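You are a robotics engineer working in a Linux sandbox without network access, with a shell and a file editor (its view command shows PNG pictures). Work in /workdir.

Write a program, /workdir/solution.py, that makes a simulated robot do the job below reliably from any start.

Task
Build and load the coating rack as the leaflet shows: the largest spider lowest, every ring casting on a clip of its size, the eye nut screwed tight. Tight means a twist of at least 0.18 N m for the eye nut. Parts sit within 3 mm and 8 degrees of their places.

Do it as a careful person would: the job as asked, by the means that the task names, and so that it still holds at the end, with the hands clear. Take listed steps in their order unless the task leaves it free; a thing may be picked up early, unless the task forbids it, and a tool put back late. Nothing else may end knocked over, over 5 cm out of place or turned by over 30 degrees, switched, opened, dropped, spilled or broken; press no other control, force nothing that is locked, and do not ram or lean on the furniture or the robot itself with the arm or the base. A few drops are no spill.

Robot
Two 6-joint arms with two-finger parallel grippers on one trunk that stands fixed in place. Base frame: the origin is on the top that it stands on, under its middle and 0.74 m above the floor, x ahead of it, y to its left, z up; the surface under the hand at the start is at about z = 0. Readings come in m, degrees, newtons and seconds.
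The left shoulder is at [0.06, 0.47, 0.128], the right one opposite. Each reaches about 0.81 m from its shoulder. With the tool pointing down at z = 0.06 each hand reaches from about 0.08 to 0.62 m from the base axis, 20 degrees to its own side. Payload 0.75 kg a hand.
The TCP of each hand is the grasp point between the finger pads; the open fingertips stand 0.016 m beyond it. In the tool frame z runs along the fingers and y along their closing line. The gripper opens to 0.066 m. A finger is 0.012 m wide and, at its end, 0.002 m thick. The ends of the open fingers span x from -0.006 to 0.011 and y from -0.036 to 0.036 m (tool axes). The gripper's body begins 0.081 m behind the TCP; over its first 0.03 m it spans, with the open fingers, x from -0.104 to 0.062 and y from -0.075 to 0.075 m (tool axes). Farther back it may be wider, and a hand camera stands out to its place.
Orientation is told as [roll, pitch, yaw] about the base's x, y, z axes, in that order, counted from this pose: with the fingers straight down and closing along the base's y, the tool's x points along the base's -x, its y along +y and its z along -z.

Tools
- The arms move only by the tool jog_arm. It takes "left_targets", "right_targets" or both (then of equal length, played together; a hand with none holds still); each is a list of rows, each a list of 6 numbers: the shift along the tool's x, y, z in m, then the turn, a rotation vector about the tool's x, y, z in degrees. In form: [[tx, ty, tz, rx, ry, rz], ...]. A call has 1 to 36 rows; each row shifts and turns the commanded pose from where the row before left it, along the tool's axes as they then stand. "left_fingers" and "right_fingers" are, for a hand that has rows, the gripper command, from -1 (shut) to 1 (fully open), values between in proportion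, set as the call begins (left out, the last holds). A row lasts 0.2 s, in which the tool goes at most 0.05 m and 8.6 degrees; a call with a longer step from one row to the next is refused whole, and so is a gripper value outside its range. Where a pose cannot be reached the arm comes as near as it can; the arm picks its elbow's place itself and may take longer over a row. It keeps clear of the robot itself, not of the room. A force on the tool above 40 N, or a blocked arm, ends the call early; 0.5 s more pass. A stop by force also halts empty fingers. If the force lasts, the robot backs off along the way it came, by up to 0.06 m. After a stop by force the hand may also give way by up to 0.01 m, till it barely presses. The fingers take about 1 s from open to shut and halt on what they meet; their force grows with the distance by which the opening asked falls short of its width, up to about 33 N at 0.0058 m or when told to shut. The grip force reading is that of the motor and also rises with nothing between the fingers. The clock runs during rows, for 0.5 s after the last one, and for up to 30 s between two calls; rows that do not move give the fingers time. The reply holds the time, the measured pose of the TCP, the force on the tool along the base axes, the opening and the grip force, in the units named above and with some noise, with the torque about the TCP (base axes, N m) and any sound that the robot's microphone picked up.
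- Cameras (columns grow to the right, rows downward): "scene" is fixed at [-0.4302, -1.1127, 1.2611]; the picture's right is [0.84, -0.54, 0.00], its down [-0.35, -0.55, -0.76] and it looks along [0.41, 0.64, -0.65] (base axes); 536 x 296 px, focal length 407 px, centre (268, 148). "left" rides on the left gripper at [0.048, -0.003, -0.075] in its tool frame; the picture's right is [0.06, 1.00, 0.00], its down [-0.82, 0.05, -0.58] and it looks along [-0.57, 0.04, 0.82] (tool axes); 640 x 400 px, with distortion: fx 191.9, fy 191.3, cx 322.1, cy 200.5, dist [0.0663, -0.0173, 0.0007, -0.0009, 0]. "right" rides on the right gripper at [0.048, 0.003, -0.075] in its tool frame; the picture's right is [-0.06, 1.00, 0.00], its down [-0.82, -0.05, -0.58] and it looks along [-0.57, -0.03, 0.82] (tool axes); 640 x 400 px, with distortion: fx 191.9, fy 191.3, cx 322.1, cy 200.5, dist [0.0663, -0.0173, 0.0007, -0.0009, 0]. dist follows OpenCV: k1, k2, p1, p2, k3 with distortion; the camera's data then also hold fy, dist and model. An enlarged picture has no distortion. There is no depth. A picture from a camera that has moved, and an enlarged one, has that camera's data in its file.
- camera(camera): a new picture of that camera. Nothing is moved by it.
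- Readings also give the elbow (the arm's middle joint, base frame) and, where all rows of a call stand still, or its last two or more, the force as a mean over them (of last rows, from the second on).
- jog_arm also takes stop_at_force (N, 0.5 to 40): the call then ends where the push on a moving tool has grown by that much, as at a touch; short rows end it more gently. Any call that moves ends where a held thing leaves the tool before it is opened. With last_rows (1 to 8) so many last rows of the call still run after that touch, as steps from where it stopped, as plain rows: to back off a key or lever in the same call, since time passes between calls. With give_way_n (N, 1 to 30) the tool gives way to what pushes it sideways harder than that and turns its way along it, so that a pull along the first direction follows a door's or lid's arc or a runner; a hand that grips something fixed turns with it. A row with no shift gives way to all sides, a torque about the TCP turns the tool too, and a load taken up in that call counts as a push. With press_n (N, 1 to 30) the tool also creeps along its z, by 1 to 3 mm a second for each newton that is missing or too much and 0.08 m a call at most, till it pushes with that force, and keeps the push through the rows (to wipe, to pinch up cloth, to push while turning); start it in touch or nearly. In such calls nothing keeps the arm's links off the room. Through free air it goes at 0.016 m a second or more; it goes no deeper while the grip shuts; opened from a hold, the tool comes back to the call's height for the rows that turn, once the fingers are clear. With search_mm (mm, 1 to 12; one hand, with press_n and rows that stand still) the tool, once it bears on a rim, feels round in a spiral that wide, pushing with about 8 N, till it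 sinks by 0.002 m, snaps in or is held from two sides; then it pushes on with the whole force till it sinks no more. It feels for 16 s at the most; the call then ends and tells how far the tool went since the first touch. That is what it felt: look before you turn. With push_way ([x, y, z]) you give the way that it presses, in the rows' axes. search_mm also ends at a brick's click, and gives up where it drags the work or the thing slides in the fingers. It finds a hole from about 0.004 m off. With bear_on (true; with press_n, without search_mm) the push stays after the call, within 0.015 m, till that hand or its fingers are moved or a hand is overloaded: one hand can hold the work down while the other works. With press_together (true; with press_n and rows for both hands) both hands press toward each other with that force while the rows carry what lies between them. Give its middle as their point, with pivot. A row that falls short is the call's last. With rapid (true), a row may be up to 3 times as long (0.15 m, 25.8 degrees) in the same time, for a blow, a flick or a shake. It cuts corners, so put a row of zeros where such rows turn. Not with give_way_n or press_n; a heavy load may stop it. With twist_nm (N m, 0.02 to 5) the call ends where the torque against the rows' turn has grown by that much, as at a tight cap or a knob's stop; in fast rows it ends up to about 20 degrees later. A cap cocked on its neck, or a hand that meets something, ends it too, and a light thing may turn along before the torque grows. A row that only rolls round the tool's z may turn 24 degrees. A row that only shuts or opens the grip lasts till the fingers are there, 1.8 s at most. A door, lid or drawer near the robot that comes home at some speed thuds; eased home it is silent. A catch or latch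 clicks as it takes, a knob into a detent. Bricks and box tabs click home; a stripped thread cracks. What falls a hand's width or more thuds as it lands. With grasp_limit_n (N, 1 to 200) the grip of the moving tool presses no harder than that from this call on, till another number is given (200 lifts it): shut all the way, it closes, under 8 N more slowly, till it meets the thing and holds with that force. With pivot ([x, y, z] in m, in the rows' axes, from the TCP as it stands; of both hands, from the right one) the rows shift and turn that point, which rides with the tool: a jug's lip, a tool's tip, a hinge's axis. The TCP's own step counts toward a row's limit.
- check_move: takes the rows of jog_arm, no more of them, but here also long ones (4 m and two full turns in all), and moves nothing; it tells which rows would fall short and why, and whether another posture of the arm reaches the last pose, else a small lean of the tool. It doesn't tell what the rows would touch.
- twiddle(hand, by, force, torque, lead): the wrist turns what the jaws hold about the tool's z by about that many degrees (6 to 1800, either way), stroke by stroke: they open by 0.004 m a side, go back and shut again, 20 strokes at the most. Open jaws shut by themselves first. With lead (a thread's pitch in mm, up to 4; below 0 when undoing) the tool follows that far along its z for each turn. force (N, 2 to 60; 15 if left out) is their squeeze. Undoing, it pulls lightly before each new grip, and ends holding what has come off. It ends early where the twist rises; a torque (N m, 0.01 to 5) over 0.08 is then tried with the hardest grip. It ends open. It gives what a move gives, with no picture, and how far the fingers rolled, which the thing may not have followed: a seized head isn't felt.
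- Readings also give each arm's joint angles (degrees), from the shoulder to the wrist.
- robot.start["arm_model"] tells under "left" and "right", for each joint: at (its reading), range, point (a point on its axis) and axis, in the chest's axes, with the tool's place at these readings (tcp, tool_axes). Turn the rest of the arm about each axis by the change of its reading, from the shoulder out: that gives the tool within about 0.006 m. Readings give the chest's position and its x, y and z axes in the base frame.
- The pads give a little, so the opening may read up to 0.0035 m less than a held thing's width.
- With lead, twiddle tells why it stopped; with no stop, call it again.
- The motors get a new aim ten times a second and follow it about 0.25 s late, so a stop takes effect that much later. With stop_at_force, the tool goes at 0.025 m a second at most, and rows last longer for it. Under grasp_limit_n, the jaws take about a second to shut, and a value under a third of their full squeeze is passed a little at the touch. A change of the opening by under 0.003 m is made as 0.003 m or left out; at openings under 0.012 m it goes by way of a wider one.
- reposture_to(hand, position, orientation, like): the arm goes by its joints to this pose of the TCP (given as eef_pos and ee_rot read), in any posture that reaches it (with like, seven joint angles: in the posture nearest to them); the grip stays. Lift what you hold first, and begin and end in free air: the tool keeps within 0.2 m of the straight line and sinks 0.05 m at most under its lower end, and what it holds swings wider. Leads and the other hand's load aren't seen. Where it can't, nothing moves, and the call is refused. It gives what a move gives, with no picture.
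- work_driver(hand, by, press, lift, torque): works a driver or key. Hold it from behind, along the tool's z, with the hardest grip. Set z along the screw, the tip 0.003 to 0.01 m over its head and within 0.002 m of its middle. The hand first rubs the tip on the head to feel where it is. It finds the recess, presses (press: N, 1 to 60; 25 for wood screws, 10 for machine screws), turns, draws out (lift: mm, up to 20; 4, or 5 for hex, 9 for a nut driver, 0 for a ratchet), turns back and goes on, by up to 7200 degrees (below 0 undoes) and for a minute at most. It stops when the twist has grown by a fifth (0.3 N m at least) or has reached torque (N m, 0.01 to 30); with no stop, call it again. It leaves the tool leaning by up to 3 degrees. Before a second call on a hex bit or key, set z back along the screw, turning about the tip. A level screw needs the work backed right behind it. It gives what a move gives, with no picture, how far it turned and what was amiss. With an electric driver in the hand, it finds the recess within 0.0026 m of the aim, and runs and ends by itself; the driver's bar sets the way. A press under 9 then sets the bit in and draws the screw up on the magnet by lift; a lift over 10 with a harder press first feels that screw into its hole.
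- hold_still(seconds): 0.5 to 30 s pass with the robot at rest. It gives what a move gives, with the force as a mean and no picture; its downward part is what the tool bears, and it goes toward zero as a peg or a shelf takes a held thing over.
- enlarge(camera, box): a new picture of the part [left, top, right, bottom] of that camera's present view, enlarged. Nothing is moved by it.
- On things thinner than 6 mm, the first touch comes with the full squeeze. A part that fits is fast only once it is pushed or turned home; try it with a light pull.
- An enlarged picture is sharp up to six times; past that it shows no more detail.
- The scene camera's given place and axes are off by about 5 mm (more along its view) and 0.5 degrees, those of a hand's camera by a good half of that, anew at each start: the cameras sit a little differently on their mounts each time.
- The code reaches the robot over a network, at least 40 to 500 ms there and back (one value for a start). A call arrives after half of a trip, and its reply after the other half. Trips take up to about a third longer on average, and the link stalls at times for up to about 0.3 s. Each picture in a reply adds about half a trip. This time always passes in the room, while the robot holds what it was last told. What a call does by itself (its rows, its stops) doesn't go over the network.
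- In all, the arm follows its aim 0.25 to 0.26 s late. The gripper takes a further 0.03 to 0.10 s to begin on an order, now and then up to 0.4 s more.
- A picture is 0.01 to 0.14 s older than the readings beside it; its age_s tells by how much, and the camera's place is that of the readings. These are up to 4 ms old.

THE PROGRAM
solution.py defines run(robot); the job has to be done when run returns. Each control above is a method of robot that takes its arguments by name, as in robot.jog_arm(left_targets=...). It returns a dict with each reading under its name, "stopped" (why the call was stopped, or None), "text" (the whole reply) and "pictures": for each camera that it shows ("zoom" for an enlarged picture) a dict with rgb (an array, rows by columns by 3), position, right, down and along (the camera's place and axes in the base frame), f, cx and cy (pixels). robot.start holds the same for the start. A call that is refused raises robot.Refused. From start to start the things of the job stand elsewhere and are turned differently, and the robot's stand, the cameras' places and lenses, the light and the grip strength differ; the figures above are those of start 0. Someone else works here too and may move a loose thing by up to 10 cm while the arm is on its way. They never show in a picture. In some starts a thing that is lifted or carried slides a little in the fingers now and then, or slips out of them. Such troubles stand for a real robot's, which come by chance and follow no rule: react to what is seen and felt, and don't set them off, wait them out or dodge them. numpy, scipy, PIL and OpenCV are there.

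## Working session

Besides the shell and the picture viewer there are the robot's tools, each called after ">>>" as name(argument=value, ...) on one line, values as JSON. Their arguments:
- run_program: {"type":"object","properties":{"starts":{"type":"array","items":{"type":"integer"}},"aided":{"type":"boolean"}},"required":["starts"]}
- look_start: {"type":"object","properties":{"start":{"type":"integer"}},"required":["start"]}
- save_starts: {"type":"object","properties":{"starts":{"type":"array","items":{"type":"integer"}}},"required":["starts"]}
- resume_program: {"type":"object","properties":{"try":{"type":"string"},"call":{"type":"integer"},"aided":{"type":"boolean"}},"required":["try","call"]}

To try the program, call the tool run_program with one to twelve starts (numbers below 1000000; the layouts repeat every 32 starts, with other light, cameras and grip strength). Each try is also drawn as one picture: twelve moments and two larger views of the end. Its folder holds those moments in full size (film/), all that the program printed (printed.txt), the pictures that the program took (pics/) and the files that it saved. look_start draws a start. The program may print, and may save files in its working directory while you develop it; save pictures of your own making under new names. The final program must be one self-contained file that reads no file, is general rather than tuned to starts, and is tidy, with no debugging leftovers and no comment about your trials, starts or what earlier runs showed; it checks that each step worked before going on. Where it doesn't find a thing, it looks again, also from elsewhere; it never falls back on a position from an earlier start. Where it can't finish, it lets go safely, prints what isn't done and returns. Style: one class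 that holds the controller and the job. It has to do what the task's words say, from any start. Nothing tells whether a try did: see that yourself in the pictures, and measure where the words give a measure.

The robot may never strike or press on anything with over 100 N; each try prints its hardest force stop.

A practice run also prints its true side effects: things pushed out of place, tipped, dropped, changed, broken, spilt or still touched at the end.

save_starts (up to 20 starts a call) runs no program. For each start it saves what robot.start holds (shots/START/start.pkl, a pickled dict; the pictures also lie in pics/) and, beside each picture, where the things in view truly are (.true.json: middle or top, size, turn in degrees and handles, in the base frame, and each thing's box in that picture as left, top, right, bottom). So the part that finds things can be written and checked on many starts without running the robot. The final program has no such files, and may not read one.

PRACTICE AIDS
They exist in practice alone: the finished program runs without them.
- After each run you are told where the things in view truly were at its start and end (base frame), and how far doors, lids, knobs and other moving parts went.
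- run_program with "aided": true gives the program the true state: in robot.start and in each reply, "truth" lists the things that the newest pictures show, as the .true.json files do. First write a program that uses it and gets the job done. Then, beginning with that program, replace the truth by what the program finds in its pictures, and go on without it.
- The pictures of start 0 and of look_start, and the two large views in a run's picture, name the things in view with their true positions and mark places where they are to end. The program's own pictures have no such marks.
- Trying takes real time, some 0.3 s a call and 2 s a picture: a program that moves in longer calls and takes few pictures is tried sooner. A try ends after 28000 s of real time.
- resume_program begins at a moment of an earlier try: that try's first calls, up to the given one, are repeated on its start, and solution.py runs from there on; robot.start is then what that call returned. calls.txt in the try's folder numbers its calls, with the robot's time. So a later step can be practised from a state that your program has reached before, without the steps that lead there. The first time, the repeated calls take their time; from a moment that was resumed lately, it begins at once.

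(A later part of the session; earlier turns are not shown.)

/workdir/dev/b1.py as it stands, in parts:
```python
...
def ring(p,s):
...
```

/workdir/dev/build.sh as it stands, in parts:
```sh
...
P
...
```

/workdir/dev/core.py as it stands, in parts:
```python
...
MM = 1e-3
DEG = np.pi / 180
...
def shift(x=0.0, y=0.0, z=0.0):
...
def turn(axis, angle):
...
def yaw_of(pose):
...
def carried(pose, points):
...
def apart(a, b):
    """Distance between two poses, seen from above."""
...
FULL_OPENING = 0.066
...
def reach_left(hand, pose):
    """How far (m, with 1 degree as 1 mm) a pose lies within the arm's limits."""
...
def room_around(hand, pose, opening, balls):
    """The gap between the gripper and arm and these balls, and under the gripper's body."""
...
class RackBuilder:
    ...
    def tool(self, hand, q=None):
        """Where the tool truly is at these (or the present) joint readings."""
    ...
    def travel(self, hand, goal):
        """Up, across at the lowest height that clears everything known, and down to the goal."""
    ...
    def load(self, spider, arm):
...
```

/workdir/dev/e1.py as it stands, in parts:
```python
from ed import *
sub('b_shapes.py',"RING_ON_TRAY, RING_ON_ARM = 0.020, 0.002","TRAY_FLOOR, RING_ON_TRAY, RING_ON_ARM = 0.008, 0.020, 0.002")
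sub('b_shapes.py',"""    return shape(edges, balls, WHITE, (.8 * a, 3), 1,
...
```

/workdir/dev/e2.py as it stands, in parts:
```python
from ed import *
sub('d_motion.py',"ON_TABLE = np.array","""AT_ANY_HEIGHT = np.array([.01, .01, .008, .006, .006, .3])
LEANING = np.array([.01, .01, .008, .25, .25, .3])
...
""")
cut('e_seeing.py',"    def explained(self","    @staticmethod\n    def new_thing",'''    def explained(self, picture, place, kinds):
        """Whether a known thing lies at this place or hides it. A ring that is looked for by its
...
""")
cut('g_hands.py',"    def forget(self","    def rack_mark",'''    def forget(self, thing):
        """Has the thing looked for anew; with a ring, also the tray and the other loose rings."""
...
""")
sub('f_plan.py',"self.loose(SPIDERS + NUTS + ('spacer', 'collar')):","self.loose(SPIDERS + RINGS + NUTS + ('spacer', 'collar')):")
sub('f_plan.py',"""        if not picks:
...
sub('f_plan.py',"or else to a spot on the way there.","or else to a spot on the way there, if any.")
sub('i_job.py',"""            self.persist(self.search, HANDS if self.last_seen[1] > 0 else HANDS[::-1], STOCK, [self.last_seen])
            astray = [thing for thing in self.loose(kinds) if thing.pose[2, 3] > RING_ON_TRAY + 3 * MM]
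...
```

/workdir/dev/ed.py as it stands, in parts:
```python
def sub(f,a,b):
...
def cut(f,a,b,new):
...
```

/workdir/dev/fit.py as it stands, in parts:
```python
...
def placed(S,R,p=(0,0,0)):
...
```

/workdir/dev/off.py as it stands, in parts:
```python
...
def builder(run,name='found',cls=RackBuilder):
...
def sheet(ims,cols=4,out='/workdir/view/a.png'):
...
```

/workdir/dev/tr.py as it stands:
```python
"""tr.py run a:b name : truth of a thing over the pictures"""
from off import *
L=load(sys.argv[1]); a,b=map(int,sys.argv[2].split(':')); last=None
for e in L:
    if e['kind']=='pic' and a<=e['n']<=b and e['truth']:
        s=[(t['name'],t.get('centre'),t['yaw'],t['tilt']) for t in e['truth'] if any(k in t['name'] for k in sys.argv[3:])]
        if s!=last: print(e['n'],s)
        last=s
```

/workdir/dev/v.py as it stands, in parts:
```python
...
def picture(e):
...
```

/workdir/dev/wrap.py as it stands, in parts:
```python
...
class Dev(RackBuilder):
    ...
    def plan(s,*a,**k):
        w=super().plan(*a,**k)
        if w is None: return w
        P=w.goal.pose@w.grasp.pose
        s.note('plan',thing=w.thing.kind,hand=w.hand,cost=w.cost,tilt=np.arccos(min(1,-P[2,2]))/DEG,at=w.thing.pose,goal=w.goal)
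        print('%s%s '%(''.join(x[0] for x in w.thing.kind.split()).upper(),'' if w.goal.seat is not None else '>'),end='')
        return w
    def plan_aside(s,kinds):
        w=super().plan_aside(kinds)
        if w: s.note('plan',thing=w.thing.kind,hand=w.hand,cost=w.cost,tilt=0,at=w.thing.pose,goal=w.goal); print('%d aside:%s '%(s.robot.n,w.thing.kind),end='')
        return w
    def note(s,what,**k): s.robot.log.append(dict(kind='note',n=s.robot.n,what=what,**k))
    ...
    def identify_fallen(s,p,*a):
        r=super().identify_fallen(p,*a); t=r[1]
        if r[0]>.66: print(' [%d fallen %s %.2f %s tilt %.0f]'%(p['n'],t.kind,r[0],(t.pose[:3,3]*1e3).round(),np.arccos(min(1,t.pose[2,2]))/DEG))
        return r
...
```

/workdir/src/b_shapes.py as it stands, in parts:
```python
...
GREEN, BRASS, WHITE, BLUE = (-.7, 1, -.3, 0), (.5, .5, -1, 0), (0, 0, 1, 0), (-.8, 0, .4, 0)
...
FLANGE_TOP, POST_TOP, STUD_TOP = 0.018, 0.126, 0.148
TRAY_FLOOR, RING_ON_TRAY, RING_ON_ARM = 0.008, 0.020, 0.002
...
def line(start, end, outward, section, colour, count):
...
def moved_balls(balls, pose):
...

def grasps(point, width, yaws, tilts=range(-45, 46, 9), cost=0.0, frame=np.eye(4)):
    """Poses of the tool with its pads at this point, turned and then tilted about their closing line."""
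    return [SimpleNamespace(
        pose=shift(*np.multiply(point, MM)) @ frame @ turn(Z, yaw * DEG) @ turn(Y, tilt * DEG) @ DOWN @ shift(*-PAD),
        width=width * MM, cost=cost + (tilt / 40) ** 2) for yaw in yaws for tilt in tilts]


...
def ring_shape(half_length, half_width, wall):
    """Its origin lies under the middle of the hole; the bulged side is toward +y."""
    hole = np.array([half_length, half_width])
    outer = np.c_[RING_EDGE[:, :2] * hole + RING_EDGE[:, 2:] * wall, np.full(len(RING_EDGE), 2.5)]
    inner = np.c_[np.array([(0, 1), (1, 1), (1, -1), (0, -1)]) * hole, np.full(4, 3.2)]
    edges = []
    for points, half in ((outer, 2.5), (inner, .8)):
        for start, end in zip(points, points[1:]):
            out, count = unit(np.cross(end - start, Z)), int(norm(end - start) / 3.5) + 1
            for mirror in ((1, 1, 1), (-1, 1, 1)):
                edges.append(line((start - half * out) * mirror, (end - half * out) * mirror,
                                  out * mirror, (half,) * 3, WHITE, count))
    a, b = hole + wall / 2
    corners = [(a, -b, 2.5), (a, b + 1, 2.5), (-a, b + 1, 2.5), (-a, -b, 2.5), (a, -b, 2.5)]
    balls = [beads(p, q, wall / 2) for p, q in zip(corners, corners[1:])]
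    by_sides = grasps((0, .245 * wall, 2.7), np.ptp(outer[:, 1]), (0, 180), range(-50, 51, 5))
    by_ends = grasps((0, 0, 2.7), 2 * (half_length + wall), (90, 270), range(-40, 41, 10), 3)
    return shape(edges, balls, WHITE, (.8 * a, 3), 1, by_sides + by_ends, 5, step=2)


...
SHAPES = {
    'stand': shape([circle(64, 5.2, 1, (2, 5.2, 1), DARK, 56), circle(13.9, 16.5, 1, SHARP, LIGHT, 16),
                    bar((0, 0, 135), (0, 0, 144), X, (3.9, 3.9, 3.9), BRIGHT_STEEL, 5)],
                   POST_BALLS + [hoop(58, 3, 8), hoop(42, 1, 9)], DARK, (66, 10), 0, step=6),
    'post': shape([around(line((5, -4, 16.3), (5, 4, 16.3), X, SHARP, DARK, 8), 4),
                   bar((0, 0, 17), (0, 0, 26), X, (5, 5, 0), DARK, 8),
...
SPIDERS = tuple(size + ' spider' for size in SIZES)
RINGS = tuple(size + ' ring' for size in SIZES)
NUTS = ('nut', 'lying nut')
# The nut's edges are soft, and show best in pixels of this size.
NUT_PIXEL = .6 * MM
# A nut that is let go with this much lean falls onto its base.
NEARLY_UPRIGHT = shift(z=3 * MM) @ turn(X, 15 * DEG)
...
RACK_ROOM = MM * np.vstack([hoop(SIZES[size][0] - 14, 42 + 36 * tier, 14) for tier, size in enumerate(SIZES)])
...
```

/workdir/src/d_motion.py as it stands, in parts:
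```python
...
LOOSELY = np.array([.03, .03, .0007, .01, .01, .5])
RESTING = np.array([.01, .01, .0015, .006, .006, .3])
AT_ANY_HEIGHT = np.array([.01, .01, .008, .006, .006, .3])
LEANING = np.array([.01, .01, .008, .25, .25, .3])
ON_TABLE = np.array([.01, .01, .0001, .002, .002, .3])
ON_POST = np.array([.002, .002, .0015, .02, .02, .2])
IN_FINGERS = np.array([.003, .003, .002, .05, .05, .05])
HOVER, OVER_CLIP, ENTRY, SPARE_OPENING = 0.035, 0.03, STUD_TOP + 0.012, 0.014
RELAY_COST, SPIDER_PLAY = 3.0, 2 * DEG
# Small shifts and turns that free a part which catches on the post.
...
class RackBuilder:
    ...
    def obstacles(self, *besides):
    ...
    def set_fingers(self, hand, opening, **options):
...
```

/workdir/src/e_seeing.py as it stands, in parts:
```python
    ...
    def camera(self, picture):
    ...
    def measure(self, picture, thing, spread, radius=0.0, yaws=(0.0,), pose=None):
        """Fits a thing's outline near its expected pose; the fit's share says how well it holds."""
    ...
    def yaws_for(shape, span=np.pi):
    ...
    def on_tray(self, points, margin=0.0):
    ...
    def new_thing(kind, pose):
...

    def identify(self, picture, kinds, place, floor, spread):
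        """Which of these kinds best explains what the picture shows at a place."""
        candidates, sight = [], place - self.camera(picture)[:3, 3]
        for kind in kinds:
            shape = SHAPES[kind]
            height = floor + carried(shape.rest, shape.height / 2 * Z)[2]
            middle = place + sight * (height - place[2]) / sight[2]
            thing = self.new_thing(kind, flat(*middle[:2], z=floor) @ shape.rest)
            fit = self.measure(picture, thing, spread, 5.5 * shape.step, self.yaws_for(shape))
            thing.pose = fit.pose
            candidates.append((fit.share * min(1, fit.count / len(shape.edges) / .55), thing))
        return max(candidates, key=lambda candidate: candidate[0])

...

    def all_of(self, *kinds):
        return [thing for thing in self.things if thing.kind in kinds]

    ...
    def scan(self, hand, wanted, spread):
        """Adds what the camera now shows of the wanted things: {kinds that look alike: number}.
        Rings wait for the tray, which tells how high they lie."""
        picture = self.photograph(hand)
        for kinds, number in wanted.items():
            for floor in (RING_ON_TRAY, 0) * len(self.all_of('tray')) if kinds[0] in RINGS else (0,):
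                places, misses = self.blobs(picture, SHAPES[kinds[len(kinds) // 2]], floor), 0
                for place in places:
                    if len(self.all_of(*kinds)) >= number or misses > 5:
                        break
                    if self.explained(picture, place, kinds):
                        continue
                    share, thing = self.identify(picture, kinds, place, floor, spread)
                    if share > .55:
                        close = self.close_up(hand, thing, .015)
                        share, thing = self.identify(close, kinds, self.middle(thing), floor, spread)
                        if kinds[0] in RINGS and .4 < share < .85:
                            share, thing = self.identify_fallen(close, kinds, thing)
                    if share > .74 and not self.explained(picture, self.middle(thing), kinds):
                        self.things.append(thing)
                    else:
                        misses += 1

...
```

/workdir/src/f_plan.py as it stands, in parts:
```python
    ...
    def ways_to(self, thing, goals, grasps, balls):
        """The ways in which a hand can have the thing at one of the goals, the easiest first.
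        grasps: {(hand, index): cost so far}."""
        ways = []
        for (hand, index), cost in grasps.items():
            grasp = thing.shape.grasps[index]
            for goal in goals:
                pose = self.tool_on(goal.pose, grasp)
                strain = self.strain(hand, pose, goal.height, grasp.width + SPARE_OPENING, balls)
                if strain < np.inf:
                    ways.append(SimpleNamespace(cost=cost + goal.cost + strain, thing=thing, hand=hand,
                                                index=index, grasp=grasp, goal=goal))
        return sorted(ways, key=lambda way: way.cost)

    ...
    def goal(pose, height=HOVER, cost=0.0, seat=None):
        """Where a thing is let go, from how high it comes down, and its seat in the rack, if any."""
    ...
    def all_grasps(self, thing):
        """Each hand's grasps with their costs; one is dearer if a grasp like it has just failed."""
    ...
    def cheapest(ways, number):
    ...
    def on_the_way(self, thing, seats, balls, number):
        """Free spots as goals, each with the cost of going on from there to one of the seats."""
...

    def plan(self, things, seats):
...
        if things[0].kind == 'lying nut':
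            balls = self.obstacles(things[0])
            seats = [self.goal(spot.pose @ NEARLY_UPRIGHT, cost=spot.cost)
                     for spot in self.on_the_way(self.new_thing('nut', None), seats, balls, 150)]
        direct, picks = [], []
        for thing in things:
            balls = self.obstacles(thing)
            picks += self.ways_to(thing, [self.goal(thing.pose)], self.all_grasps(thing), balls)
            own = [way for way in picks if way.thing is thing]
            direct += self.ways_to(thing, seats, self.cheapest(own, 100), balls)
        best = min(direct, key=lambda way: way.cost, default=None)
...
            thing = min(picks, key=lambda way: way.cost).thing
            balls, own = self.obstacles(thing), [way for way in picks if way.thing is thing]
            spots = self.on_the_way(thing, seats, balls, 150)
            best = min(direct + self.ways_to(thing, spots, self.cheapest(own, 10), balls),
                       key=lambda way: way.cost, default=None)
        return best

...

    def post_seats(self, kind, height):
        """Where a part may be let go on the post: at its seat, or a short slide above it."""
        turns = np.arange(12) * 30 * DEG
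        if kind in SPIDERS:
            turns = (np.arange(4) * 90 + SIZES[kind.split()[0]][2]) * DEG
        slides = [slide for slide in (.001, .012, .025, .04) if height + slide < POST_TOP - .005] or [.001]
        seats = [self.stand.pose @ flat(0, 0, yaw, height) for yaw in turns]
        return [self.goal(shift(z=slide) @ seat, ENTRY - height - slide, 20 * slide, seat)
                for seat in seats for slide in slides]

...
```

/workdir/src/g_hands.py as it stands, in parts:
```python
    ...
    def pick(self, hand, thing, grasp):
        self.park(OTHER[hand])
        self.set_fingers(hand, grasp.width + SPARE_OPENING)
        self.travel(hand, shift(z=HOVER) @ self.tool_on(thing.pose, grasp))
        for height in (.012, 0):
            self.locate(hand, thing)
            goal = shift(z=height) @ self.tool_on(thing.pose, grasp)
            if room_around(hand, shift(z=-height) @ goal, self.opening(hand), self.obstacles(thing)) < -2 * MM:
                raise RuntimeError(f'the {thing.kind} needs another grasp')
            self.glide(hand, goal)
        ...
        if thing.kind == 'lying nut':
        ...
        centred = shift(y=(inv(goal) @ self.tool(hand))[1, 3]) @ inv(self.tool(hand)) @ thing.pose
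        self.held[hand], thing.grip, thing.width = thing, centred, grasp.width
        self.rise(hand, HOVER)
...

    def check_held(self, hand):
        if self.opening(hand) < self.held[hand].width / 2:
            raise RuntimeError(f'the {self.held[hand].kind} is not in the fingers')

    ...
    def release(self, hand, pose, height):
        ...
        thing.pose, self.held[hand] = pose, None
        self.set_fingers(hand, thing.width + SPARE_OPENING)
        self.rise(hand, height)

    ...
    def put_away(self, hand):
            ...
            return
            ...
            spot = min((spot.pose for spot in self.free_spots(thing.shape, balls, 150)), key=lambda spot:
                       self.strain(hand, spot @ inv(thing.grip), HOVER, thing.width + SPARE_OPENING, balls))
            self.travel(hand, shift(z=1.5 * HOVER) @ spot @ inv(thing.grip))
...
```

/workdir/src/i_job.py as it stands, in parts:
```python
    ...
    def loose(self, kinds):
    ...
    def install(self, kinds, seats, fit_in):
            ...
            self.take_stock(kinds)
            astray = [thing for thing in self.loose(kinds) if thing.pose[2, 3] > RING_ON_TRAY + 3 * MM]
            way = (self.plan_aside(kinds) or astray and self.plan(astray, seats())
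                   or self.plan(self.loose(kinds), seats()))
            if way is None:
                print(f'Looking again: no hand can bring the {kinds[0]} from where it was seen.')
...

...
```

```bash
cd /workdir/dev; python - <<'E'
from off import *
ims=[]
for run,ns in (('038_start24',(481,497,689,751)),('038_start25',(1029,1049,1059,1303)),('038_start26',(696,698,689,749)),('038_start27',(1165,1166,1163,1278))):
    L=load(run); P={e['n']:e for e in L if e['kind']=='pic'}
    for n in ns:
        im=cv2.resize(picture(P[n])['rgb'][:,:,::-1],(320,200),interpolation=cv2.INTER_AREA); cv2.putText(im,'%s:%d'%(run[-2:],n),(4,14),0,.5,(255,0,255),1); ims.append(im)
sheet(ims,4)
E
for s in 25 26 27; do grep -v "fallen" ../runs/038_start$s/printed.txt | head -14 | cut -c1-150; echo; done
```

```text
S LS LR [172 DROP large ring] Trying again: dropped.
 [172 put away]
LR LR [236 DROP large ring] Trying again: dropped.
 [236 put away]
Looking again: no hand can bring the large ring from where it was seen.
Looking again: no hand can bring the large ring from where it was seen.
LR [416 DROP large ring] Trying again: dropped.
 [416 put away]
LR> LR Looking again: no hand can bring the large ring from where it was seen.
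Looking again: could not find every large ring or medium ring or small ring.
Looking again: no hand can bring the large ring from where it was seen.
Looking again: no hand can bring the large ring from where it was seen.
Looking again: could not find every large ring or medium ring or small ring.
Looking again: no hand can bring the large ring from where it was seen.

S LS LR [183 DROP large ring] Trying again: dropped.
 [183 put away]
Looking again: could not find every large ring or medium ring or small ring.
LR 297 aside:small ring [312 DROP small ring] Trying again: dropped.
 [312 put away]
Looking again: could not find every large ring or medium ring or small ring.
LR LR LR [440 DROP large ring] Trying again: dropped.
 [440 put away]
Looking again: no hand can bring the large ring from where it was seen.
Looking again: no hand can bring the large ring from where it was seen.
Looking again: no hand can bring the large ring from where it was seen.
Looking again: could not find every large ring or medium ring or small ring.
Looking again: no hand can bring the large ring from where it was seen.
Looking again: no hand can bring the large ring from where it was seen.

S LS LR [177 DROP large ring] Trying again: dropped.
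 [177 put away]
Looking again: could not find every large ring or medium ring or small ring.
LR LR> [293 DROP large ring] Trying again: dropped.
 [293 put away]
Looking again: no hand can bring the large ring from where it was seen.
Looking again: could not find every large ring or medium ring or small ring.
Looking again: could not find every large ring or medium ring or small ring.
Looking again: no hand can bring the large ring from where it was seen.
Looking again: could not find every large ring or medium ring or small ring.
Looking again: could not find every large ring.
Looking again: could not find every large ring.
Looking again: no hand can bring the large ring from where it was seen.
Looking again: could not find every large ring or medium ring or small ring.
```

View /workdir/view/a.png

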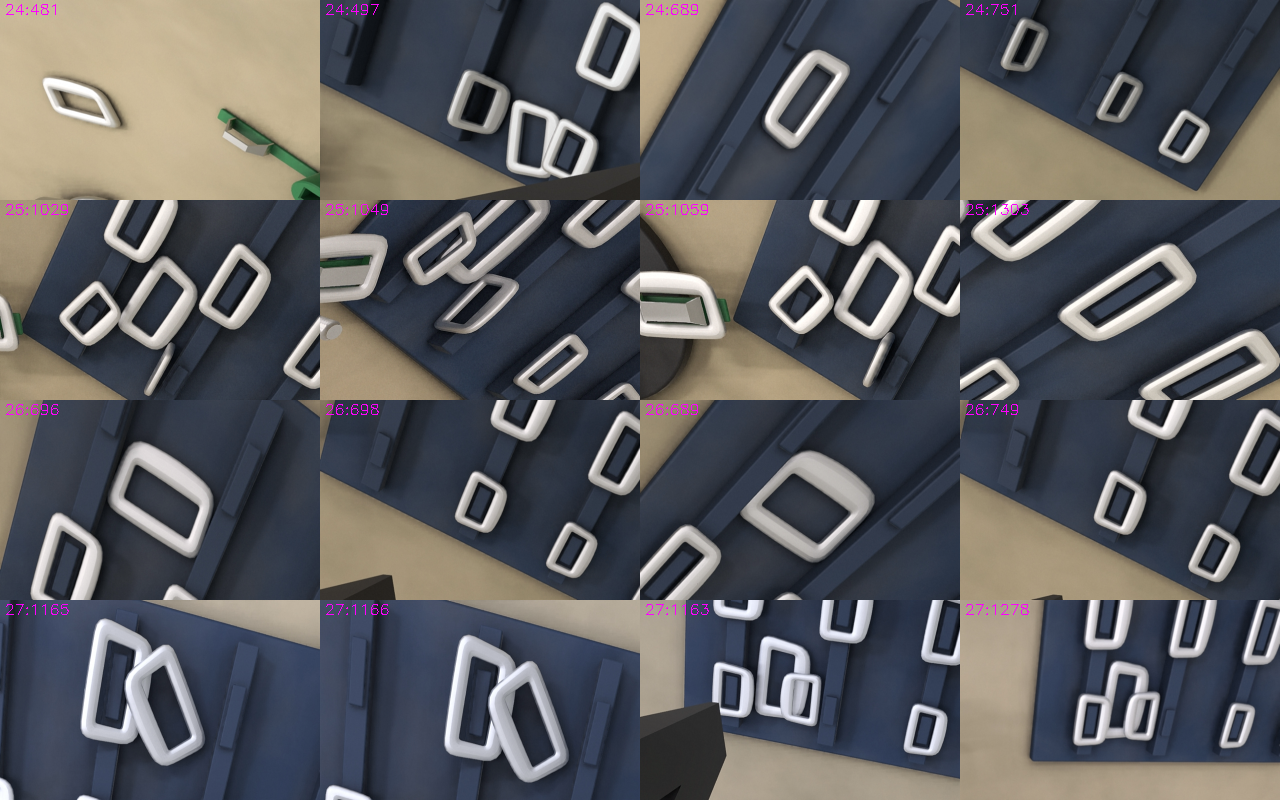

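```bash
cd /workdir/dev; grep -n "SPARE_OPENING\|\.width" ../src/*.py | cut -c1-170; cat > e3.py <<'E'
from ed import *
import re
sub('b_shapes.py',"""cost=0.0, frame=np.eye(4)):
    \"\"\"Poses of the tool with its pads at this point, turned and then tilted about their closing line.\"\"\"""","""cost=0.0, frame=np.eye(4), spare=14):
    \"\"\"Poses of the tool with its pads at this point, turned and then tilted about their closing line.\"\"\"""")
sub('b_shapes.py',"""        width=width * MM, cost=cost + (tilt / 40) ** 2) for yaw in yaws for tilt in tilts]""",
"""        width=width * MM, opening=min((width + spare) * MM, FULL_OPENING), cost=cost + (tilt / 40) ** 2)
        for yaw in yaws for tilt in tilts]""")
sub('b_shapes.py',"""    return shape(edges, balls, WHITE, (.8 * a, 3), 1, by_sides + by_ends, 5, step=2)""",
"""    by_wall = [grasp for side, thick in ((-1, .94 * wall), (1, 1.43 * wall)) for grasp in grasps(
        (0, side * (half_width + thick / 2), 2.7), thick, (0, 180), range(-30, 31, 15), 4, spare=8)]
    return shape(edges, balls, WHITE, (.8 * a, 3), 1, by_sides + by_ends + by_wall, 5, step=2)""")
sub('b_shapes.py',"NUTS = ('nut', 'lying nut')\n","NUTS = ('nut', 'lying nut')\nPARTS = SPIDERS + RINGS + NUTS + ('spacer', 'collar')\n")
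sub('d_motion.py',"HOVER, OVER_CLIP, ENTRY, SPARE_OPENING = 0.035, 0.03, STUD_TOP + 0.012, 0.014","HOVER, OVER_CLIP, ENTRY = 0.035, 0.03, STUD_TOP + 0.012")
sub('d_motion.py',"""AT_ANY_HEIGHT = np.array([.01, .01, .008, .006, .006, .3])
LEANING = np.array([.01, .01, .008, .25, .25, .3])
""","""LEANING = np.array([.01, .01, .002, .25, .25, .3])
""")
sub('d_motion.py',"RELAY_COST, SPIDER_PLAY","""# How a fallen ring may lie: the height of its middle above the floor there, and its lean.
FALLEN = ([(height * MM, X, 0) for height in (2.5, 8.5, 14.5, 20)]
          + [(10 * MM, axis, lean * DEG) for axis in (X, Y) for lean in (-25, 25)]
          + [(14 * MM, X, lean * DEG) for lean in (-55, 55)])
RELAY_COST, SPIDER_PLAY""")
sub('f_plan.py',"grasp.width + SPARE_OPENING","grasp.opening")
sub('g_hands.py',"self.set_fingers(hand, grasp.width + SPARE_OPENING)","self.set_fingers(hand, grasp.opening)")
sub('g_hands.py',"thing.grip, thing.width = thing, centred, grasp.width","thing.grip, thing.grasp = thing, centred, grasp")
sub('g_hands.py',"self.held[hand].width / 2","self.held[hand].grasp.width / 2")
sub('g_hands.py',"self.set_fingers(hand, thing.width + SPARE_OPENING)","self.set_fingers(hand, thing.grasp.opening)")
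sub('g_hands.py',"HOVER, thing.width + SPARE_OPENING, balls","HOVER, thing.grasp.opening, balls")
cut('e_seeing.py',"    def identify(self","    def all_of(self",'''    def placed(self, picture, kind, place, height, pose):
        """A thing, turned like this pose, whose middle is at this height on the sight line to a place."""
        sight, shape = place - self.camera(picture)[:3, 3], SHAPES[kind]
        middle = place + sight * (height - place[2]) / sight[2]
        return self.new_thing(kind, shift(*middle - carried(pose, shape.height / 2 * Z)) @ pose)

    def likeness(self, picture, thing, *search):
        """Fits a supposed thing to the picture, and tells how well that went."""
        fit = self.measure(picture, thing, *search)
        thing.pose = fit.pose
        return fit.share * min(1, fit.count / len(thing.shape.edges) / .55)

    def identify(self, picture, kinds, place, floor, spread):
        """Which of these kinds best explains what the picture shows at a place."""
        candidates = []
        for kind in kinds:
            shape = SHAPES[kind]
            thing = self.placed(picture, kind, place, floor + carried(shape.rest, shape.height / 2 * Z)[2], shape.rest)
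            candidates.append((self.likeness(picture, thing, spread, 5.5 * shape.step, self.yaws_for(shape)), thing))
        return max(candidates, key=lambda candidate: candidate[0])

    def identify_fallen(self, picture, kinds, ring):
        """The same for a ring that may lie between the tray's ribs, on another ring, or leaning."""
        place, candidates = self.middle(ring), []
        floor = TRAY_FLOOR * self.on_tray(place, 2 * MM)
        for kind, way_round, (height, axis, lean) in itertools.product(kinds, (0, np.pi), FALLEN):
            pose = turn(Z, yaw_of(ring.pose) + way_round) @ turn(axis, lean)
            thing = self.placed(picture, kind, place, floor + height, pose)
            share = self.likeness(picture, thing, LEANING if lean else LOOSELY, .008, self.yaws_for(thing.shape, .2))
            candidates.append((share - .07 * bool(lean), thing))
        return max(candidates, key=lambda candidate: candidate[0])

''')
sub('e_seeing.py',".4 < share < .85:",".4 < share <= .74:")
cut('f_plan.py',"    def plan(self","    def post_seats",'''    def covered(self, ring):
        """Whether another loose ring lies over this one."""
        own = moved_balls(ring.shape.balls, ring.pose)
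        for other in self.loose(RINGS):
            balls = moved_balls(other.shape.balls, other.pose)
            under, over = np.nonzero(cdist(own[:, :2], balls[:, :2]) < own[0, 3] + balls[0, 3] - 2 * MM)
            if other is not ring and np.sum(balls[over, 2] - own[under, 2]) > 0:
                return True
        return False

    def ways_to_pick(self, thing, balls):
        if thing.kind in RINGS and self.covered(thing):
            return []
        return self.ways_to(thing, [self.goal(thing.pose)], self.all_grasps(thing), balls)

    def plan(self, things, seats):
        """The easiest move of one of these things to a seat, or else to a spot on the way there, if any."""
        if things[0].kind == 'lying nut':
            balls = self.obstacles(things[0])
            seats = [self.goal(spot.pose @ NEARLY_UPRIGHT, cost=spot.cost)
                     for spot in self.on_the_way(self.new_thing('nut', None), seats, balls, 150)]
        direct, picks = [], []
        for thing in things:
            balls = self.obstacles(thing)
            own = self.ways_to_pick(thing, balls)
            picks, direct = picks + own, direct + self.ways_to(thing, seats, self.cheapest(own, 100), balls)
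        best = min(direct, key=lambda way: way.cost, default=None)
        if picks and (best is None or best.cost > RELAY_COST + min(seat.cost for seat in seats) + 1):
            thing = min(picks, key=lambda way: way.cost).thing
            balls, own = self.obstacles(thing), [way for way in picks if way.thing is thing]
            spots = self.on_the_way(thing, seats, balls, 150)
            best = min(direct + self.ways_to(thing, spots, self.cheapest(own, 10), balls),
                       key=lambda way: way.cost, default=None)
        return best

    def obstacles_later(self, thing):
        return np.vstack([self.obstacles(thing), moved_balls(RACK_ROOM, self.stand.pose)])

    def way_aside(self, things):
        """A move of the first of these things that a hand can take to a free spot, if any."""
        for thing in things:
            picks, later = self.ways_to_pick(thing, self.obstacles(thing)), self.obstacles_later(thing)
            spots = self.on_the_way(thing, self.post_seats(thing.kind, POST_TOP), later, 150) if picks else []
            for way in self.ways_to(thing, spots, self.cheapest(picks, 10), later):
                return way
        return None

    def next_move(self, kinds, seats):
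        """First out of the way goes what the growing rack would hem in, then comes a thing of these
        kinds (one that is perched high before the others), and failing that a neighbour that blocks it."""
        def gap(other):
            return min(apart(other.pose, thing.pose) for thing in things) - other.shape.radius

        things, others = self.loose(kinds), self.loose(set(PARTS) - set(kinds))
        perched = [thing for thing in things if thing.pose[2, 3] > RING_ON_TRAY + 3 * MM]
        hemmed_in = [other for other in others if apart(other.pose, self.stand.pose) < .22 and not self.ways_to(
            other, [self.goal(other.pose)], self.all_grasps(other), self.obstacles_later(other))]
        return (self.way_aside(hemmed_in) or perched and self.plan(perched, seats) or self.plan(things, seats)
                or self.way_aside(sorted((other for other in others if gap(other) < .05), key=gap)))

''')
sub('i_job.py',"""            astray = [thing for thing in self.loose(kinds) if thing.pose[2, 3] > RING_ON_TRAY + 3 * MM]
            way = (self.plan_aside(kinds) or astray and self.plan(astray, seats())
                   or self.plan(self.loose(kinds), seats()))
""","""            way = self.next_move(kinds, seats())
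""")
p='/workdir/dev/wrap.py'; s=open(p).read()
s=s.replace("""    def plan_aside(s,kinds):
        w=super().plan_aside(kinds)""","""    def way_aside(s,things):
        w=super().way_aside(things)""")
s=s.replace("'' if w.goal.seat is not None else '>'),end='')","('' if w.goal.seat is not None else '>')+('e' if 'ring' in w.thing.kind and 42<=w.index<60 else 'w' if 'ring' in w.thing.kind and w.index>=60 else '')),end='')")
s=s.replace("""if r[0]>.66: print(' [%d fallen %s %.2f %s tilt %.0f]'%(p['n'],t.kind,r[0],(t.pose[:3,3]*1e3).round(),np.arccos(min(1,t.pose[2,2]))/DEG))""","""s.note('fallen',thing=t.kind,share=r[0],pose=t.pose)""")
open(p,'w').write(s)
E
python e3.py; ./build.sh; cat > w12.py <<'E'
from off import *
import time
for run,ns in (('038_start24',(481,497,689,751)),('038_start25',(1029,1049,1059,1303)),('038_start26',(696,698,689,749)),('038_start27',(1165,1166,1163,1278))):
    b,P,L=builder(run,'found'); b.things=[t for t in b.things if t.kind not in RINGS+SPIDERS]
    for n in ns:
        pic=picture(P[n]); e=[e for e in L if e['kind']=='fit' and e['n']==n][0]
        place=carried(e['before'],.0025*Z); floor=RING_ON_TRAY*b.on_tray(place)
        sh,th=b.identify(pic,RINGS,place,floor,LOOSELY); t0=time.time(); s2,t2=b.identify_fallen(pic,RINGS,th)
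        tr=min((t for t in P[n]['truth'] if 'ring' in t['name']),key=lambda t:norm(t['centre']-b.middle(t2)))
        print(run[-2:],n,'std %.2f %s | %.2f %s'%(sh,th.kind[0],s2,t2.kind[0]),(b.middle(t2)*1e3).round(),'tilt %.0f'%(np.arccos(t2.pose[2,2])/DEG),'| truth',tr['name'][0],tr['centre'],tr['tilt'],'%.1fs'%(time.time()-t0))
E
python w12.py
```

```text
../src/d_motion.py:17:HOVER, OVER_CLIP, ENTRY, SPARE_OPENING = 0.035, 0.03, STUD_TOP + 0.012, 0.014
../src/f_plan.py:33:                strain = self.strain(hand, pose, goal.height, grasp.width + SPARE_OPENING, balls)
../src/g_hands.py:131:        self.set_fingers(hand, grasp.width + SPARE_OPENING)
../src/g_hands.py:147:        self.held[hand], thing.grip, thing.width = thing, centred, grasp.width
../src/g_hands.py:152:        if self.opening(hand) < self.held[hand].width / 2:
../src/g_hands.py:188:        self.set_fingers(hand, thing.width + SPARE_OPENING)
../src/g_hands.py:250:                       self.strain(hand, spot @ inv(thing.grip), HOVER, thing.width + SPARE_OPENING, balls))
24 481 std 0.82 s | 0.93 s [ 391. -375.   14.] tilt 1 | truth l [0.312, -0.115, 0.039] 0 1.3s
24 497 std 0.55 s | 0.91 s [276. 168.  22.] tilt 45 | truth m [0.294, 0.191, 0.011] 0 0.9s
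24 689 std 0.84 m | 0.97 m [151. 169.  16.] tilt 1 | truth m [0.147, 0.174, 0.011] 180 0.9s
24 751 std 0.55 s | 0.78 s [305. 229.  19.] tilt 33 | truth s [0.305, 0.23, 0.018] 36 0.8s
25 1029 std 0.61 l | 1.00 l [294. 246.  10.] tilt 0 | truth l [0.3, 0.246, 0.011] 0 0.8s
25 1049 std 0.52 s | 0.76 s [335. 249.  19.] tilt 15 | truth l [0.3, 0.246, 0.011] 0 0.9s
25 1059 std 0.70 s | 0.83 s [298. 207.  28.] tilt 0 | truth l [0.3, 0.246, 0.011] 0 0.8s
25 1303 std 1.00 m | 1.00 m [313. 353.  22.] tilt 1 | truth m [0.321, 0.351, 0.023] 0 0.9s
26 696 std 0.60 l | 0.89 l [255. 276.  10.] tilt 0 | truth l [0.254, 0.278, 0.011] 180 0.8s
26 698 std 0.87 s | 0.88 s [375. 256.  28.] tilt 0 | truth m [0.316, 0.287, 0.023] 0 0.9s
26 689 std 0.67 l | 0.86 l [256. 276.  10.] tilt 0 | truth l [0.254, 0.278, 0.011] 180 0.9s
26 749 std 0.83 s | 0.90 s [375. 256.  28.] tilt 0 | truth m [0.316, 0.287, 0.023] 0 0.9s
27 1165 std 0.56 m | 0.88 l [182. 186.  17.] tilt 19 | truth l [0.178, 0.187, 0.02] 160 0.8s
27 1166 std 0.72 l | 0.83 l [174. 157.  21.] tilt 20 | truth l [0.169, 0.161, 0.025] 20 0.8s
27 1163 std 0.70 s | 0.85 s [313. 117.  17.] tilt 0 | truth l [0.298, 0.107, 0.011] 0 0.8s
27 1278 std 0.45 m | 0.78 l [305. 101.  10.] tilt 0 | truth l [0.298, 0.107, 0.011] 0 0.9s
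```

```bash
cd /workdir/dev; cat > drop2.py <<'E'
def experiment(b):
    rng=np.random.default_rng(int(abs(b.robot.start['left_eef_pos'][0])*1e4)); last=[-1]; left=[3]
    class R(Dev):
        def take_stock(s,kinds):
            if s.robot.n>1400: raise RuntimeError('too long')
            super().take_stock(kinds)
        def pick(s,hand,thing,grasp):
            super().pick(hand,thing,grasp)
            n=sum(t.fitted for t in s.things)
            if thing.kind in RINGS and n>last[0] and n>=2 and hand=='left' and left[0]:
                last[0]=n
                if rng.random()<.65: return
                left[0]-=1
                tray=s.all_of('tray')[0]; T=s.tool(hand)
                for _ in range(50):
                    p=T[:3,3]+rng.uniform(0,.6)*(s.stand.pose[:3,3]-T[:3,3])+rng.normal(0,.015,3); p[2]=rng.uniform(.07,.2)
                    G=shift(*(p-T[:3,3]))@T
                    if reach_left(hand,G)>.01 and room_around(hand,G,.05,s.obstacles())>.02: break
                s.travel(hand,G); s.set_fingers(hand,.06); s.set_fingers(hand,0)
                print('[%d DROP]'%(s.robot.n),end=' ')
                raise RuntimeError('')
    b.__class__=R
    b.run()
E
./build.sh dev/drop2.py
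```

```text
(no output)
```

>>> run_program(starts=[28,29,30,26], aided=true)

```text
start 28: the program ran to its end; ended at 2807 s after 1425 calls; force stops 0; side effects: none; picture: runs/039_start28/film.png
truly, at the start (base frame, m): spacer middle [0.428, -0.379, 0.008], turned -71.0 degrees; large spider middle [0.277, -0.279, 0.01], turned -49.0 degrees; large ring casting middle [0.159, 0.294, 0.023], turned 9.0 degrees; large ring casting middle [0.17, 0.228, 0.023], turned 9.0 degrees; large ring casting middle [0.181, 0.163, 0.023], turned 9.0 degrees; large ring casting middle [0.191, 0.098, 0.023], turned 9.0 degrees; spacer middle [0.429, -0.492, 0.008], turned 174.0 degrees; medium spider middle [0.27, -0.445, 0.01], turned -45.0 degrees; medium ring casting middle [0.236, 0.306, 0.023], turned 9.0 degrees; medium ring casting middle [0.247, 0.241, 0.023], turned 9.0 degrees; medium ring casting middle [0.258, 0.176, 0.023], turned 9.0 degrees; medium ring casting middle [0.268, 0.111, 0.023], turned 9.0 degrees; spacer middle [0.489, -0.534, 0.008], turned -172.0 degrees; small spider middle [0.445, -0.255, 0.01], turned -45.0 degrees; small ring casting middle [0.303, 0.317, 0.023], turned 9.0 degrees; small ring casting middle [0.314, 0.252, 0.023], turned 9.0 degrees
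truly, at the end (base frame, m): spacer middle [0.31, -0.04, 0.062], turned -119.0 degrees; large spider middle [0.31, -0.04, 0.044], turned 90.0 degrees; large ring casting middle [0.308, 0.034, 0.039], turned 89.0 degrees; large ring casting middle [0.385, -0.039, 0.039], turned 0.0 degrees; large ring casting middle [0.311, -0.115, 0.039], turned -90.0 degrees; large ring casting middle [0.235, -0.042, 0.039], turned 180.0 degrees; spacer middle [0.31, -0.04, 0.098], turned 82.0 degrees; medium spider middle [0.31, -0.04, 0.08], turned 136.0 degrees; medium ring casting middle [0.264, 0.002, 0.075], turned 135.0 degrees; medium ring casting middle [0.268, -0.085, 0.075], turned -134.0 degrees; medium ring casting middle [0.355, -0.081, 0.075], turned 136.0 degrees; medium ring casting middle [0.352, 0.006, 0.075], turned -135.0 degrees; spacer middle [0.31, -0.039, 0.026], turned -105.0 degrees; small spider middle [0.31, -0.04, 0.116], turned -1.0 degrees; small ring casting middle [0.303, 0.317, 0.023], turned 9.0 degrees; small ring casting middle [0.361, -0.04, 0.111], turned 0.0 degrees
S LS LR LR> LR LR> LR LR S MS MR [358 DROP] Trying again: .
 [358 put away]
Looking again: could not find every large ring or medium ring or small ring.
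Looking again: could not find every large ring or medium ring or small ring.
Looking again: could not find every large ring or medium ring or small ring.
MR Looking again: could not find every large ring or medium ring or small ring.
Looking again: could not find every large ring or medium ring or small ring.
Looking again: could not find every large ring or medium ring or small ring.
MR> Looking again: could not find every large ring or medium ring or small ring.
Looking again: could not find every large ring or medium ring or small ring.
Looking again: could not find every large ring or medium ring or small ring.
MR Looking again: could not find every large ring or medium ring or small ring.
Looking again: could not find every large ring or medium ring or small ring.
Looking again: could not find every large ring or medium ring or small ring.
MR>e MR MR>e MR S SS   # 1328 jog_arm STOPPED stopped in row 6 (right hand): the held thing left the tool; the commanded pose is now the measured one []
Trying again: the small spider is not in the fingers.
 [1328 put away]
SS SR [1384 DROP] Trying again: .
 [1384 put away]
SR Stopping: too long.
Not done: 1 x collar not fitted, 3 x small ring not fitted, eye nut not tight.
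cpu 635 calls 1425

start 29: the program ran to its end; ended at 1540 s after 882 calls; force stops 0; side effects: none; picture: runs/039_start29/film.png
truly, at the start (base frame, m): spacer middle [0.574, -0.283, 0.008], turned -112.0 degrees; large spider middle [0.285, -0.175, 0.01], turned -45.0 degrees; large ring casting middle [0.258, 0.486, 0.023], turned 9.0 degrees; large ring casting middle [0.268, 0.421, 0.023], turned 9.0 degrees; large ring casting middle [0.279, 0.356, 0.023], turned 9.0 degrees; large ring casting middle [0.289, 0.291, 0.023], turned 9.0 degrees; spacer middle [0.494, -0.331, 0.008], turned -81.0 degrees; medium spider middle [0.249, -0.374, 0.01], turned -67.0 degrees; medium ring casting middle [0.335, 0.499, 0.023], turned 9.0 degrees; medium ring casting middle [0.346, 0.433, 0.023], turned 9.0 degrees; medium ring casting middle [0.356, 0.368, 0.023], turned 9.0 degrees; medium ring casting middle [0.366, 0.303, 0.023], turned 9.0 degrees; spacer middle [0.419, -0.448, 0.008], turned -6.0 degrees; small spider middle [0.445, -0.155, 0.01], turned -45.0 degrees; small ring casting middle [0.402, 0.509, 0.023], turned 9.0 degrees; small ring casting middle [0.413, 0.444, 0.023], turned 9.0 degrees
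truly, at the end (base frame, m): spacer middle [0.309, 0.06, 0.062], turned -152.0 degrees; large spider middle [0.309, 0.06, 0.044], turned 88.0 degrees; large ring casting middle [0.31, 0.135, 0.039], turned 88.0 degrees; large ring casting middle [0.233, 0.062, 0.039], turned 178.0 degrees; large ring casting middle [0.384, 0.06, 0.039], turned -2.0 degrees; large ring casting middle [0.308, -0.014, 0.039], turned -92.0 degrees; spacer middle [0.309, 0.061, 0.098], turned 6.0 degrees; medium spider middle [0.309, 0.061, 0.08], turned 133.0 degrees; medium ring casting middle [0.353, 0.016, 0.075], turned -47.0 degrees; medium ring casting middle [0.265, 0.105, 0.075], turned 133.0 degrees; medium ring casting middle [0.354, 0.104, 0.075], turned 42.0 degrees; medium ring casting middle [0.264, 0.018, 0.075], turned -137.0 degrees; spacer middle [0.309, 0.061, 0.026], turned -62.0 degrees; small spider middle [0.309, 0.061, 0.116], turned -3.0 degrees; small ring casting middle [0.36, 0.059, 0.111], turned -4.0 degrees; small ring casting middle [0.311, 0.111, 0.111], turned 86.0 degrees
S LS LR LR LR [224 DROP] Trying again: .
 [224 put away]
LR LR>e LR S MS MR MR MR [414 DROP] Trying again: .
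 [414 put away]
MR MR>e [459 DROP] Trying again: .
 [459 put away]
MR>e MR S SS SR SR SR SR C LN> N ||||||15 18 18 23 23 24 26 32 base 0.04
The rack is built and loaded, its eye nut tight.
cpu 71 calls 882

start 30: the program ran to its end; ended at 1846 s after 961 calls; force stops 0; side effects: none; picture: runs/039_start30/film.png
truly, at the start (base frame, m): spacer middle [0.417, -0.193, 0.008], turned -86.0 degrees; large spider middle [0.285, -0.075, 0.01], turned -45.0 degrees; large ring casting middle [0.213, 0.571, 0.023], turned 14.0 degrees; large ring casting middle [0.228, 0.507, 0.023], turned 14.0 degrees; large ring casting middle [0.244, 0.442, 0.023], turned 14.0 degrees; large ring casting middle [0.26, 0.378, 0.023], turned 14.0 degrees; spacer middle [0.429, -0.357, 0.008], turned 12.0 degrees; medium spider middle [0.208, -0.274, 0.01], turned -64.0 degrees; medium ring casting middle [0.288, 0.589, 0.023], turned 14.0 degrees; medium ring casting middle [0.304, 0.525, 0.023], turned 14.0 degrees; medium ring casting middle [0.32, 0.461, 0.023], turned 14.0 degrees; medium ring casting middle [0.335, 0.397, 0.023], turned 14.0 degrees; spacer middle [0.372, -0.358, 0.008], turned -164.0 degrees; small spider middle [0.445, -0.055, 0.01], turned -45.0 degrees; small ring casting middle [0.354, 0.605, 0.023], turned 14.0 degrees; small ring casting middle [0.37, 0.541, 0.023], turned 14.0 degrees
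truly, at the end (base frame, m): spacer middle [0.31, 0.159, 0.098], turned -93.0 degrees; large spider middle [0.31, 0.159, 0.044], turned -1.0 degrees; large ring casting middle [0.31, 0.234, 0.039], turned 89.0 degrees; large ring casting middle [0.235, 0.159, 0.039], turned 178.0 degrees; large ring casting middle [0.311, 0.084, 0.039], turned -91.0 degrees; large ring casting middle [0.385, 0.159, 0.039], turned -2.0 degrees; spacer middle [0.31, 0.159, 0.062], turned 179.0 degrees; medium spider middle [0.31, 0.159, 0.08], turned 42.0 degrees; medium ring casting middle [0.267, 0.204, 0.075], turned 134.0 degrees; medium ring casting middle [0.266, 0.117, 0.075], turned -138.0 degrees; medium ring casting middle [0.355, 0.202, 0.075], turned 42.0 degrees; medium ring casting middle [0.353, 0.114, 0.075], turned -48.0 degrees; small spider middle [0.31, 0.159, 0.116], turned -93.0 degrees; small ring casting middle [0.361, 0.157, 0.111], turned -4.0 degrees; small ring casting middle [0.312, 0.209, 0.111], turned 87.0 degrees; small ring casting middle [0.26, 0.161, 0.111], turned 176.0 degrees
S> S LS LR LR LR LR S> S MS> MS MR [359 DROP] Trying again: .
 [359 put away]
MR MR MR [433 DROP] Trying again: .
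 [433 put away]
MR>w MR MR>w [499 DROP] Trying again: .
 [499 put away]
MR>e MR   # 543 jog_arm STOPPED stopped in row 6 (left hand): the held thing left the tool; the commanded pose is now the measured one []
Trying again: the left arm was stopped on its way.
 [543 put away]
MR S> S SS SR SR SR SR C> C N> N |||||||7 13 17 16 23 20 26 32 base 0.04
The rack is built and loaded, its eye nut tight.
cpu 131 calls 961

start 26: the program ran to its end; ended at 871 s after 490 calls; force stops 0; side effects: none; picture: runs/039_start26/film.png
truly, at the start (base frame, m): spacer middle [0.518, -0.281, 0.008], turned -17.0 degrees; large spider middle [0.285, -0.175, 0.01], turned -45.0 degrees; large ring casting middle [0.3, 0.44, 0.023], turned -24.0 degrees; large ring casting middle [0.273, 0.38, 0.023], turned -24.0 degrees; large ring casting middle [0.245, 0.32, 0.023], turned -24.0 degrees; large ring casting middle [0.218, 0.26, 0.023], turned -24.0 degrees; medium spider middle [0.27, -0.345, 0.01], turned -45.0 degrees; medium ring casting middle [0.371, 0.408, 0.023], turned -24.0 degrees; medium ring casting middle [0.344, 0.348, 0.023], turned -24.0 degrees; medium ring casting middle [0.316, 0.287, 0.023], turned -24.0 degrees; medium ring casting middle [0.289, 0.227, 0.023], turned -24.0 degrees; spacer middle [0.424, -0.472, 0.008], turned -80.0 degrees; small spider middle [0.445, -0.155, 0.01], turned -45.0 degrees; small ring casting middle [0.433, 0.379, 0.023], turned -24.0 degrees; small ring casting middle [0.405, 0.319, 0.023], turned -24.0 degrees; small ring casting middle [0.378, 0.259, 0.023], turned -24.0 degrees
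truly, at the end (base frame, m): spacer middle [0.518, -0.281, 0.008], turned -17.0 degrees; large spider middle [0.31, 0.06, 0.044], turned -89.0 degrees; large ring casting middle [0.384, 0.063, 0.039], turned 1.0 degrees; large ring casting middle [0.307, 0.162, 0.007], turned -27.0 degrees; large ring casting middle [0.307, 0.134, 0.039], turned 90.0 degrees; large ring casting middle [0.235, 0.057, 0.039], turned -179.0 degrees; spacer middle [0.412, -0.357, 0.008], turned -97.0 degrees; medium spider middle [0.27, -0.345, 0.01], turned -45.0 degrees; medium ring casting middle [0.371, 0.408, 0.023], turned -24.0 degrees; medium ring casting middle [0.344, 0.348, 0.023], turned -24.0 degrees; medium ring casting middle [0.316, 0.287, 0.023], turned -24.0 degrees; medium ring casting middle [0.287, 0.223, 0.024], turned -24.0 degrees; spacer middle [0.31, 0.06, 0.026], turned -156.0 degrees; small spider middle [0.445, -0.155, 0.01], turned -45.0 degrees; small ring casting middle [0.433, 0.379, 0.023], turned -24.0 degrees; small ring casting middle [0.405, 0.319, 0.023], turned -24.0 degrees
S 131 aside:small ring LS LR LR [223 DROP] Trying again: .
 [223 put away]
LR LR [285 DROP] Trying again: .
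 [285 put away]
304 aside:medium ring Trying again: the medium ring is not where it was.
 [307 put away]
327 aside:medium ring Trying again: the medium ring is not in the fingers.
 [336 put away]
LR Looking again: could not find every large ring.
Looking again: could not find every large ring.
Stopping: a part is not to be found.
Not done: 2 x spacer not fitted, 1 x collar not fitted, 1 x medium spider not fitted, 1 x small spider not fitted, 1 x large ring not fitted, 4 x medium ring not fitted, 4 x small ring not fitted, eye nut not tight.
cpu 133 calls 490
```

```bash
cd /workdir/dev; python - <<'E'
from off import *
for run,rng in (('039_start28',(358,400)),('039_start26',(285,400))):
    L=load(run)
    for e in L:
        if e['kind']=='note' and e['what']=='fallen' and rng[0]<e['n']<rng[1] and e['share']>.6: print(run[-2:],e['n'],e['thing'],'%.2f'%e['share'],(e['pose'][:3,3]*1e3).round(),'tilt %.0f'%(np.arccos(e['pose'][2,2])/DEG))
    print([e['n'] for e in L if e['kind']=='pic' and rng[0]<e['n']<rng[0]+55 and 'dist' in e['pic']])
L=load('039_start28'); t=[e for e in L if e['kind']=='pic' and e['n']>1200][0]['truth']; print([(x['name'][0],x['centre'],x['yaw'],x['tilt']) for x in t if 'ring' in x['name']])
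E
```

```text
28 366 medium ring 0.87 [255. 158.  16.] tilt 20
[364, 374, 376, 378, 380, 382, 385, 389, 391, 395, 397, 402, 408, 411]
26 293 medium ring 0.92 [286. 220.  18.] tilt 14
26 300 medium ring 0.81 [301. 165.  18.] tilt 0
26 303 large ring 0.95 [180. 224.  -0.] tilt 0
26 313 medium ring 0.93 [285. 220.  18.] tilt 14
26 320 medium ring 0.82 [301. 166.  17.] tilt 0
26 323 large ring 0.96 [180. 225.  -0.] tilt 0
26 324 large ring 0.75 [303. 160.   7.] tilt 23
26 345 medium ring 0.92 [286. 219.  17.] tilt 14
26 351 medium ring 0.78 [301. 164.  12.] tilt 0
26 354 large ring 0.93 [181. 225.   6.] tilt 17
26 381 large ring 0.73 [306. 158.   7.] tilt 43
[291, 302, 311, 322, 326]
[('l', [0.308, 0.034, 0.039], 89.0, 0), ('l', [0.385, -0.039, 0.039], 0.0, 0), ('l', [0.311, -0.115, 0.039], -90.0, 0), ('l', [0.235, -0.042, 0.039], 180.0, 0), ('m', [0.265, 0.002, 0.075], 135.0, 0), ('m', [0.268, -0.085, 0.075], -135.0, 0), ('m', [0.252, 0.153, 0.02], 19.0, 162), ('m', [0.264, 0.138, 0.011], 3.0, 180), ('s', [0.303, 0.317, 0.023], 9.0, 0), ('s', [0.314, 0.252, 0.023], 9.0, 0), ('s', [0.325, 0.187, 0.023], 9.0, 0)]
```

```bash
cd /workdir/dev; python - <<'E'
from off import *
ims=[]
for run,ns in (('039_start28',(364,366)),('039_start26',(291,293,300,324,381,306))):
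    L=load(run); P={e['n']:e for e in L if e['kind']=='pic'}
    for n in ns:
        if n not in P: n=min(P,key=lambda k:abs(k-n))
        im=cv2.resize(picture(P[n])['rgb'][:,:,::-1],(320,200),interpolation=cv2.INTER_AREA); cv2.putText(im,'%s:%d'%(run[-2:],n),(4,14),0,.5,(255,0,255),1); ims.append(im)
sheet(ims,4)
E
python tr.py 039_start28 1300:1425 "medium ring" | tail -1 | cut -c1-300;  python tr.py 039_start26 280:300 "large ring" | tail -1 | cut -c1-300
```

```text
1317 [('medium ring casting', [0.264, 0.002, 0.075], 135.0, 0), ('medium ring casting', [0.268, -0.085, 0.075], -134.0, 0), ('medium ring casting', [0.355, -0.081, 0.075], 136.0, 180), ('medium ring casting', [0.352, 0.006, 0.075], -135.0, 180)]
291 [('large ring casting', [0.385, 0.063, 0.038], 1.0, 1), ('large ring casting', [0.307, 0.162, 0.007], -27.0, 15), ('large ring casting', [0.307, 0.134, 0.038], 90.0, 1), ('large ring casting', [0.183, 0.227, 0.009], -43.0, 16)]
```

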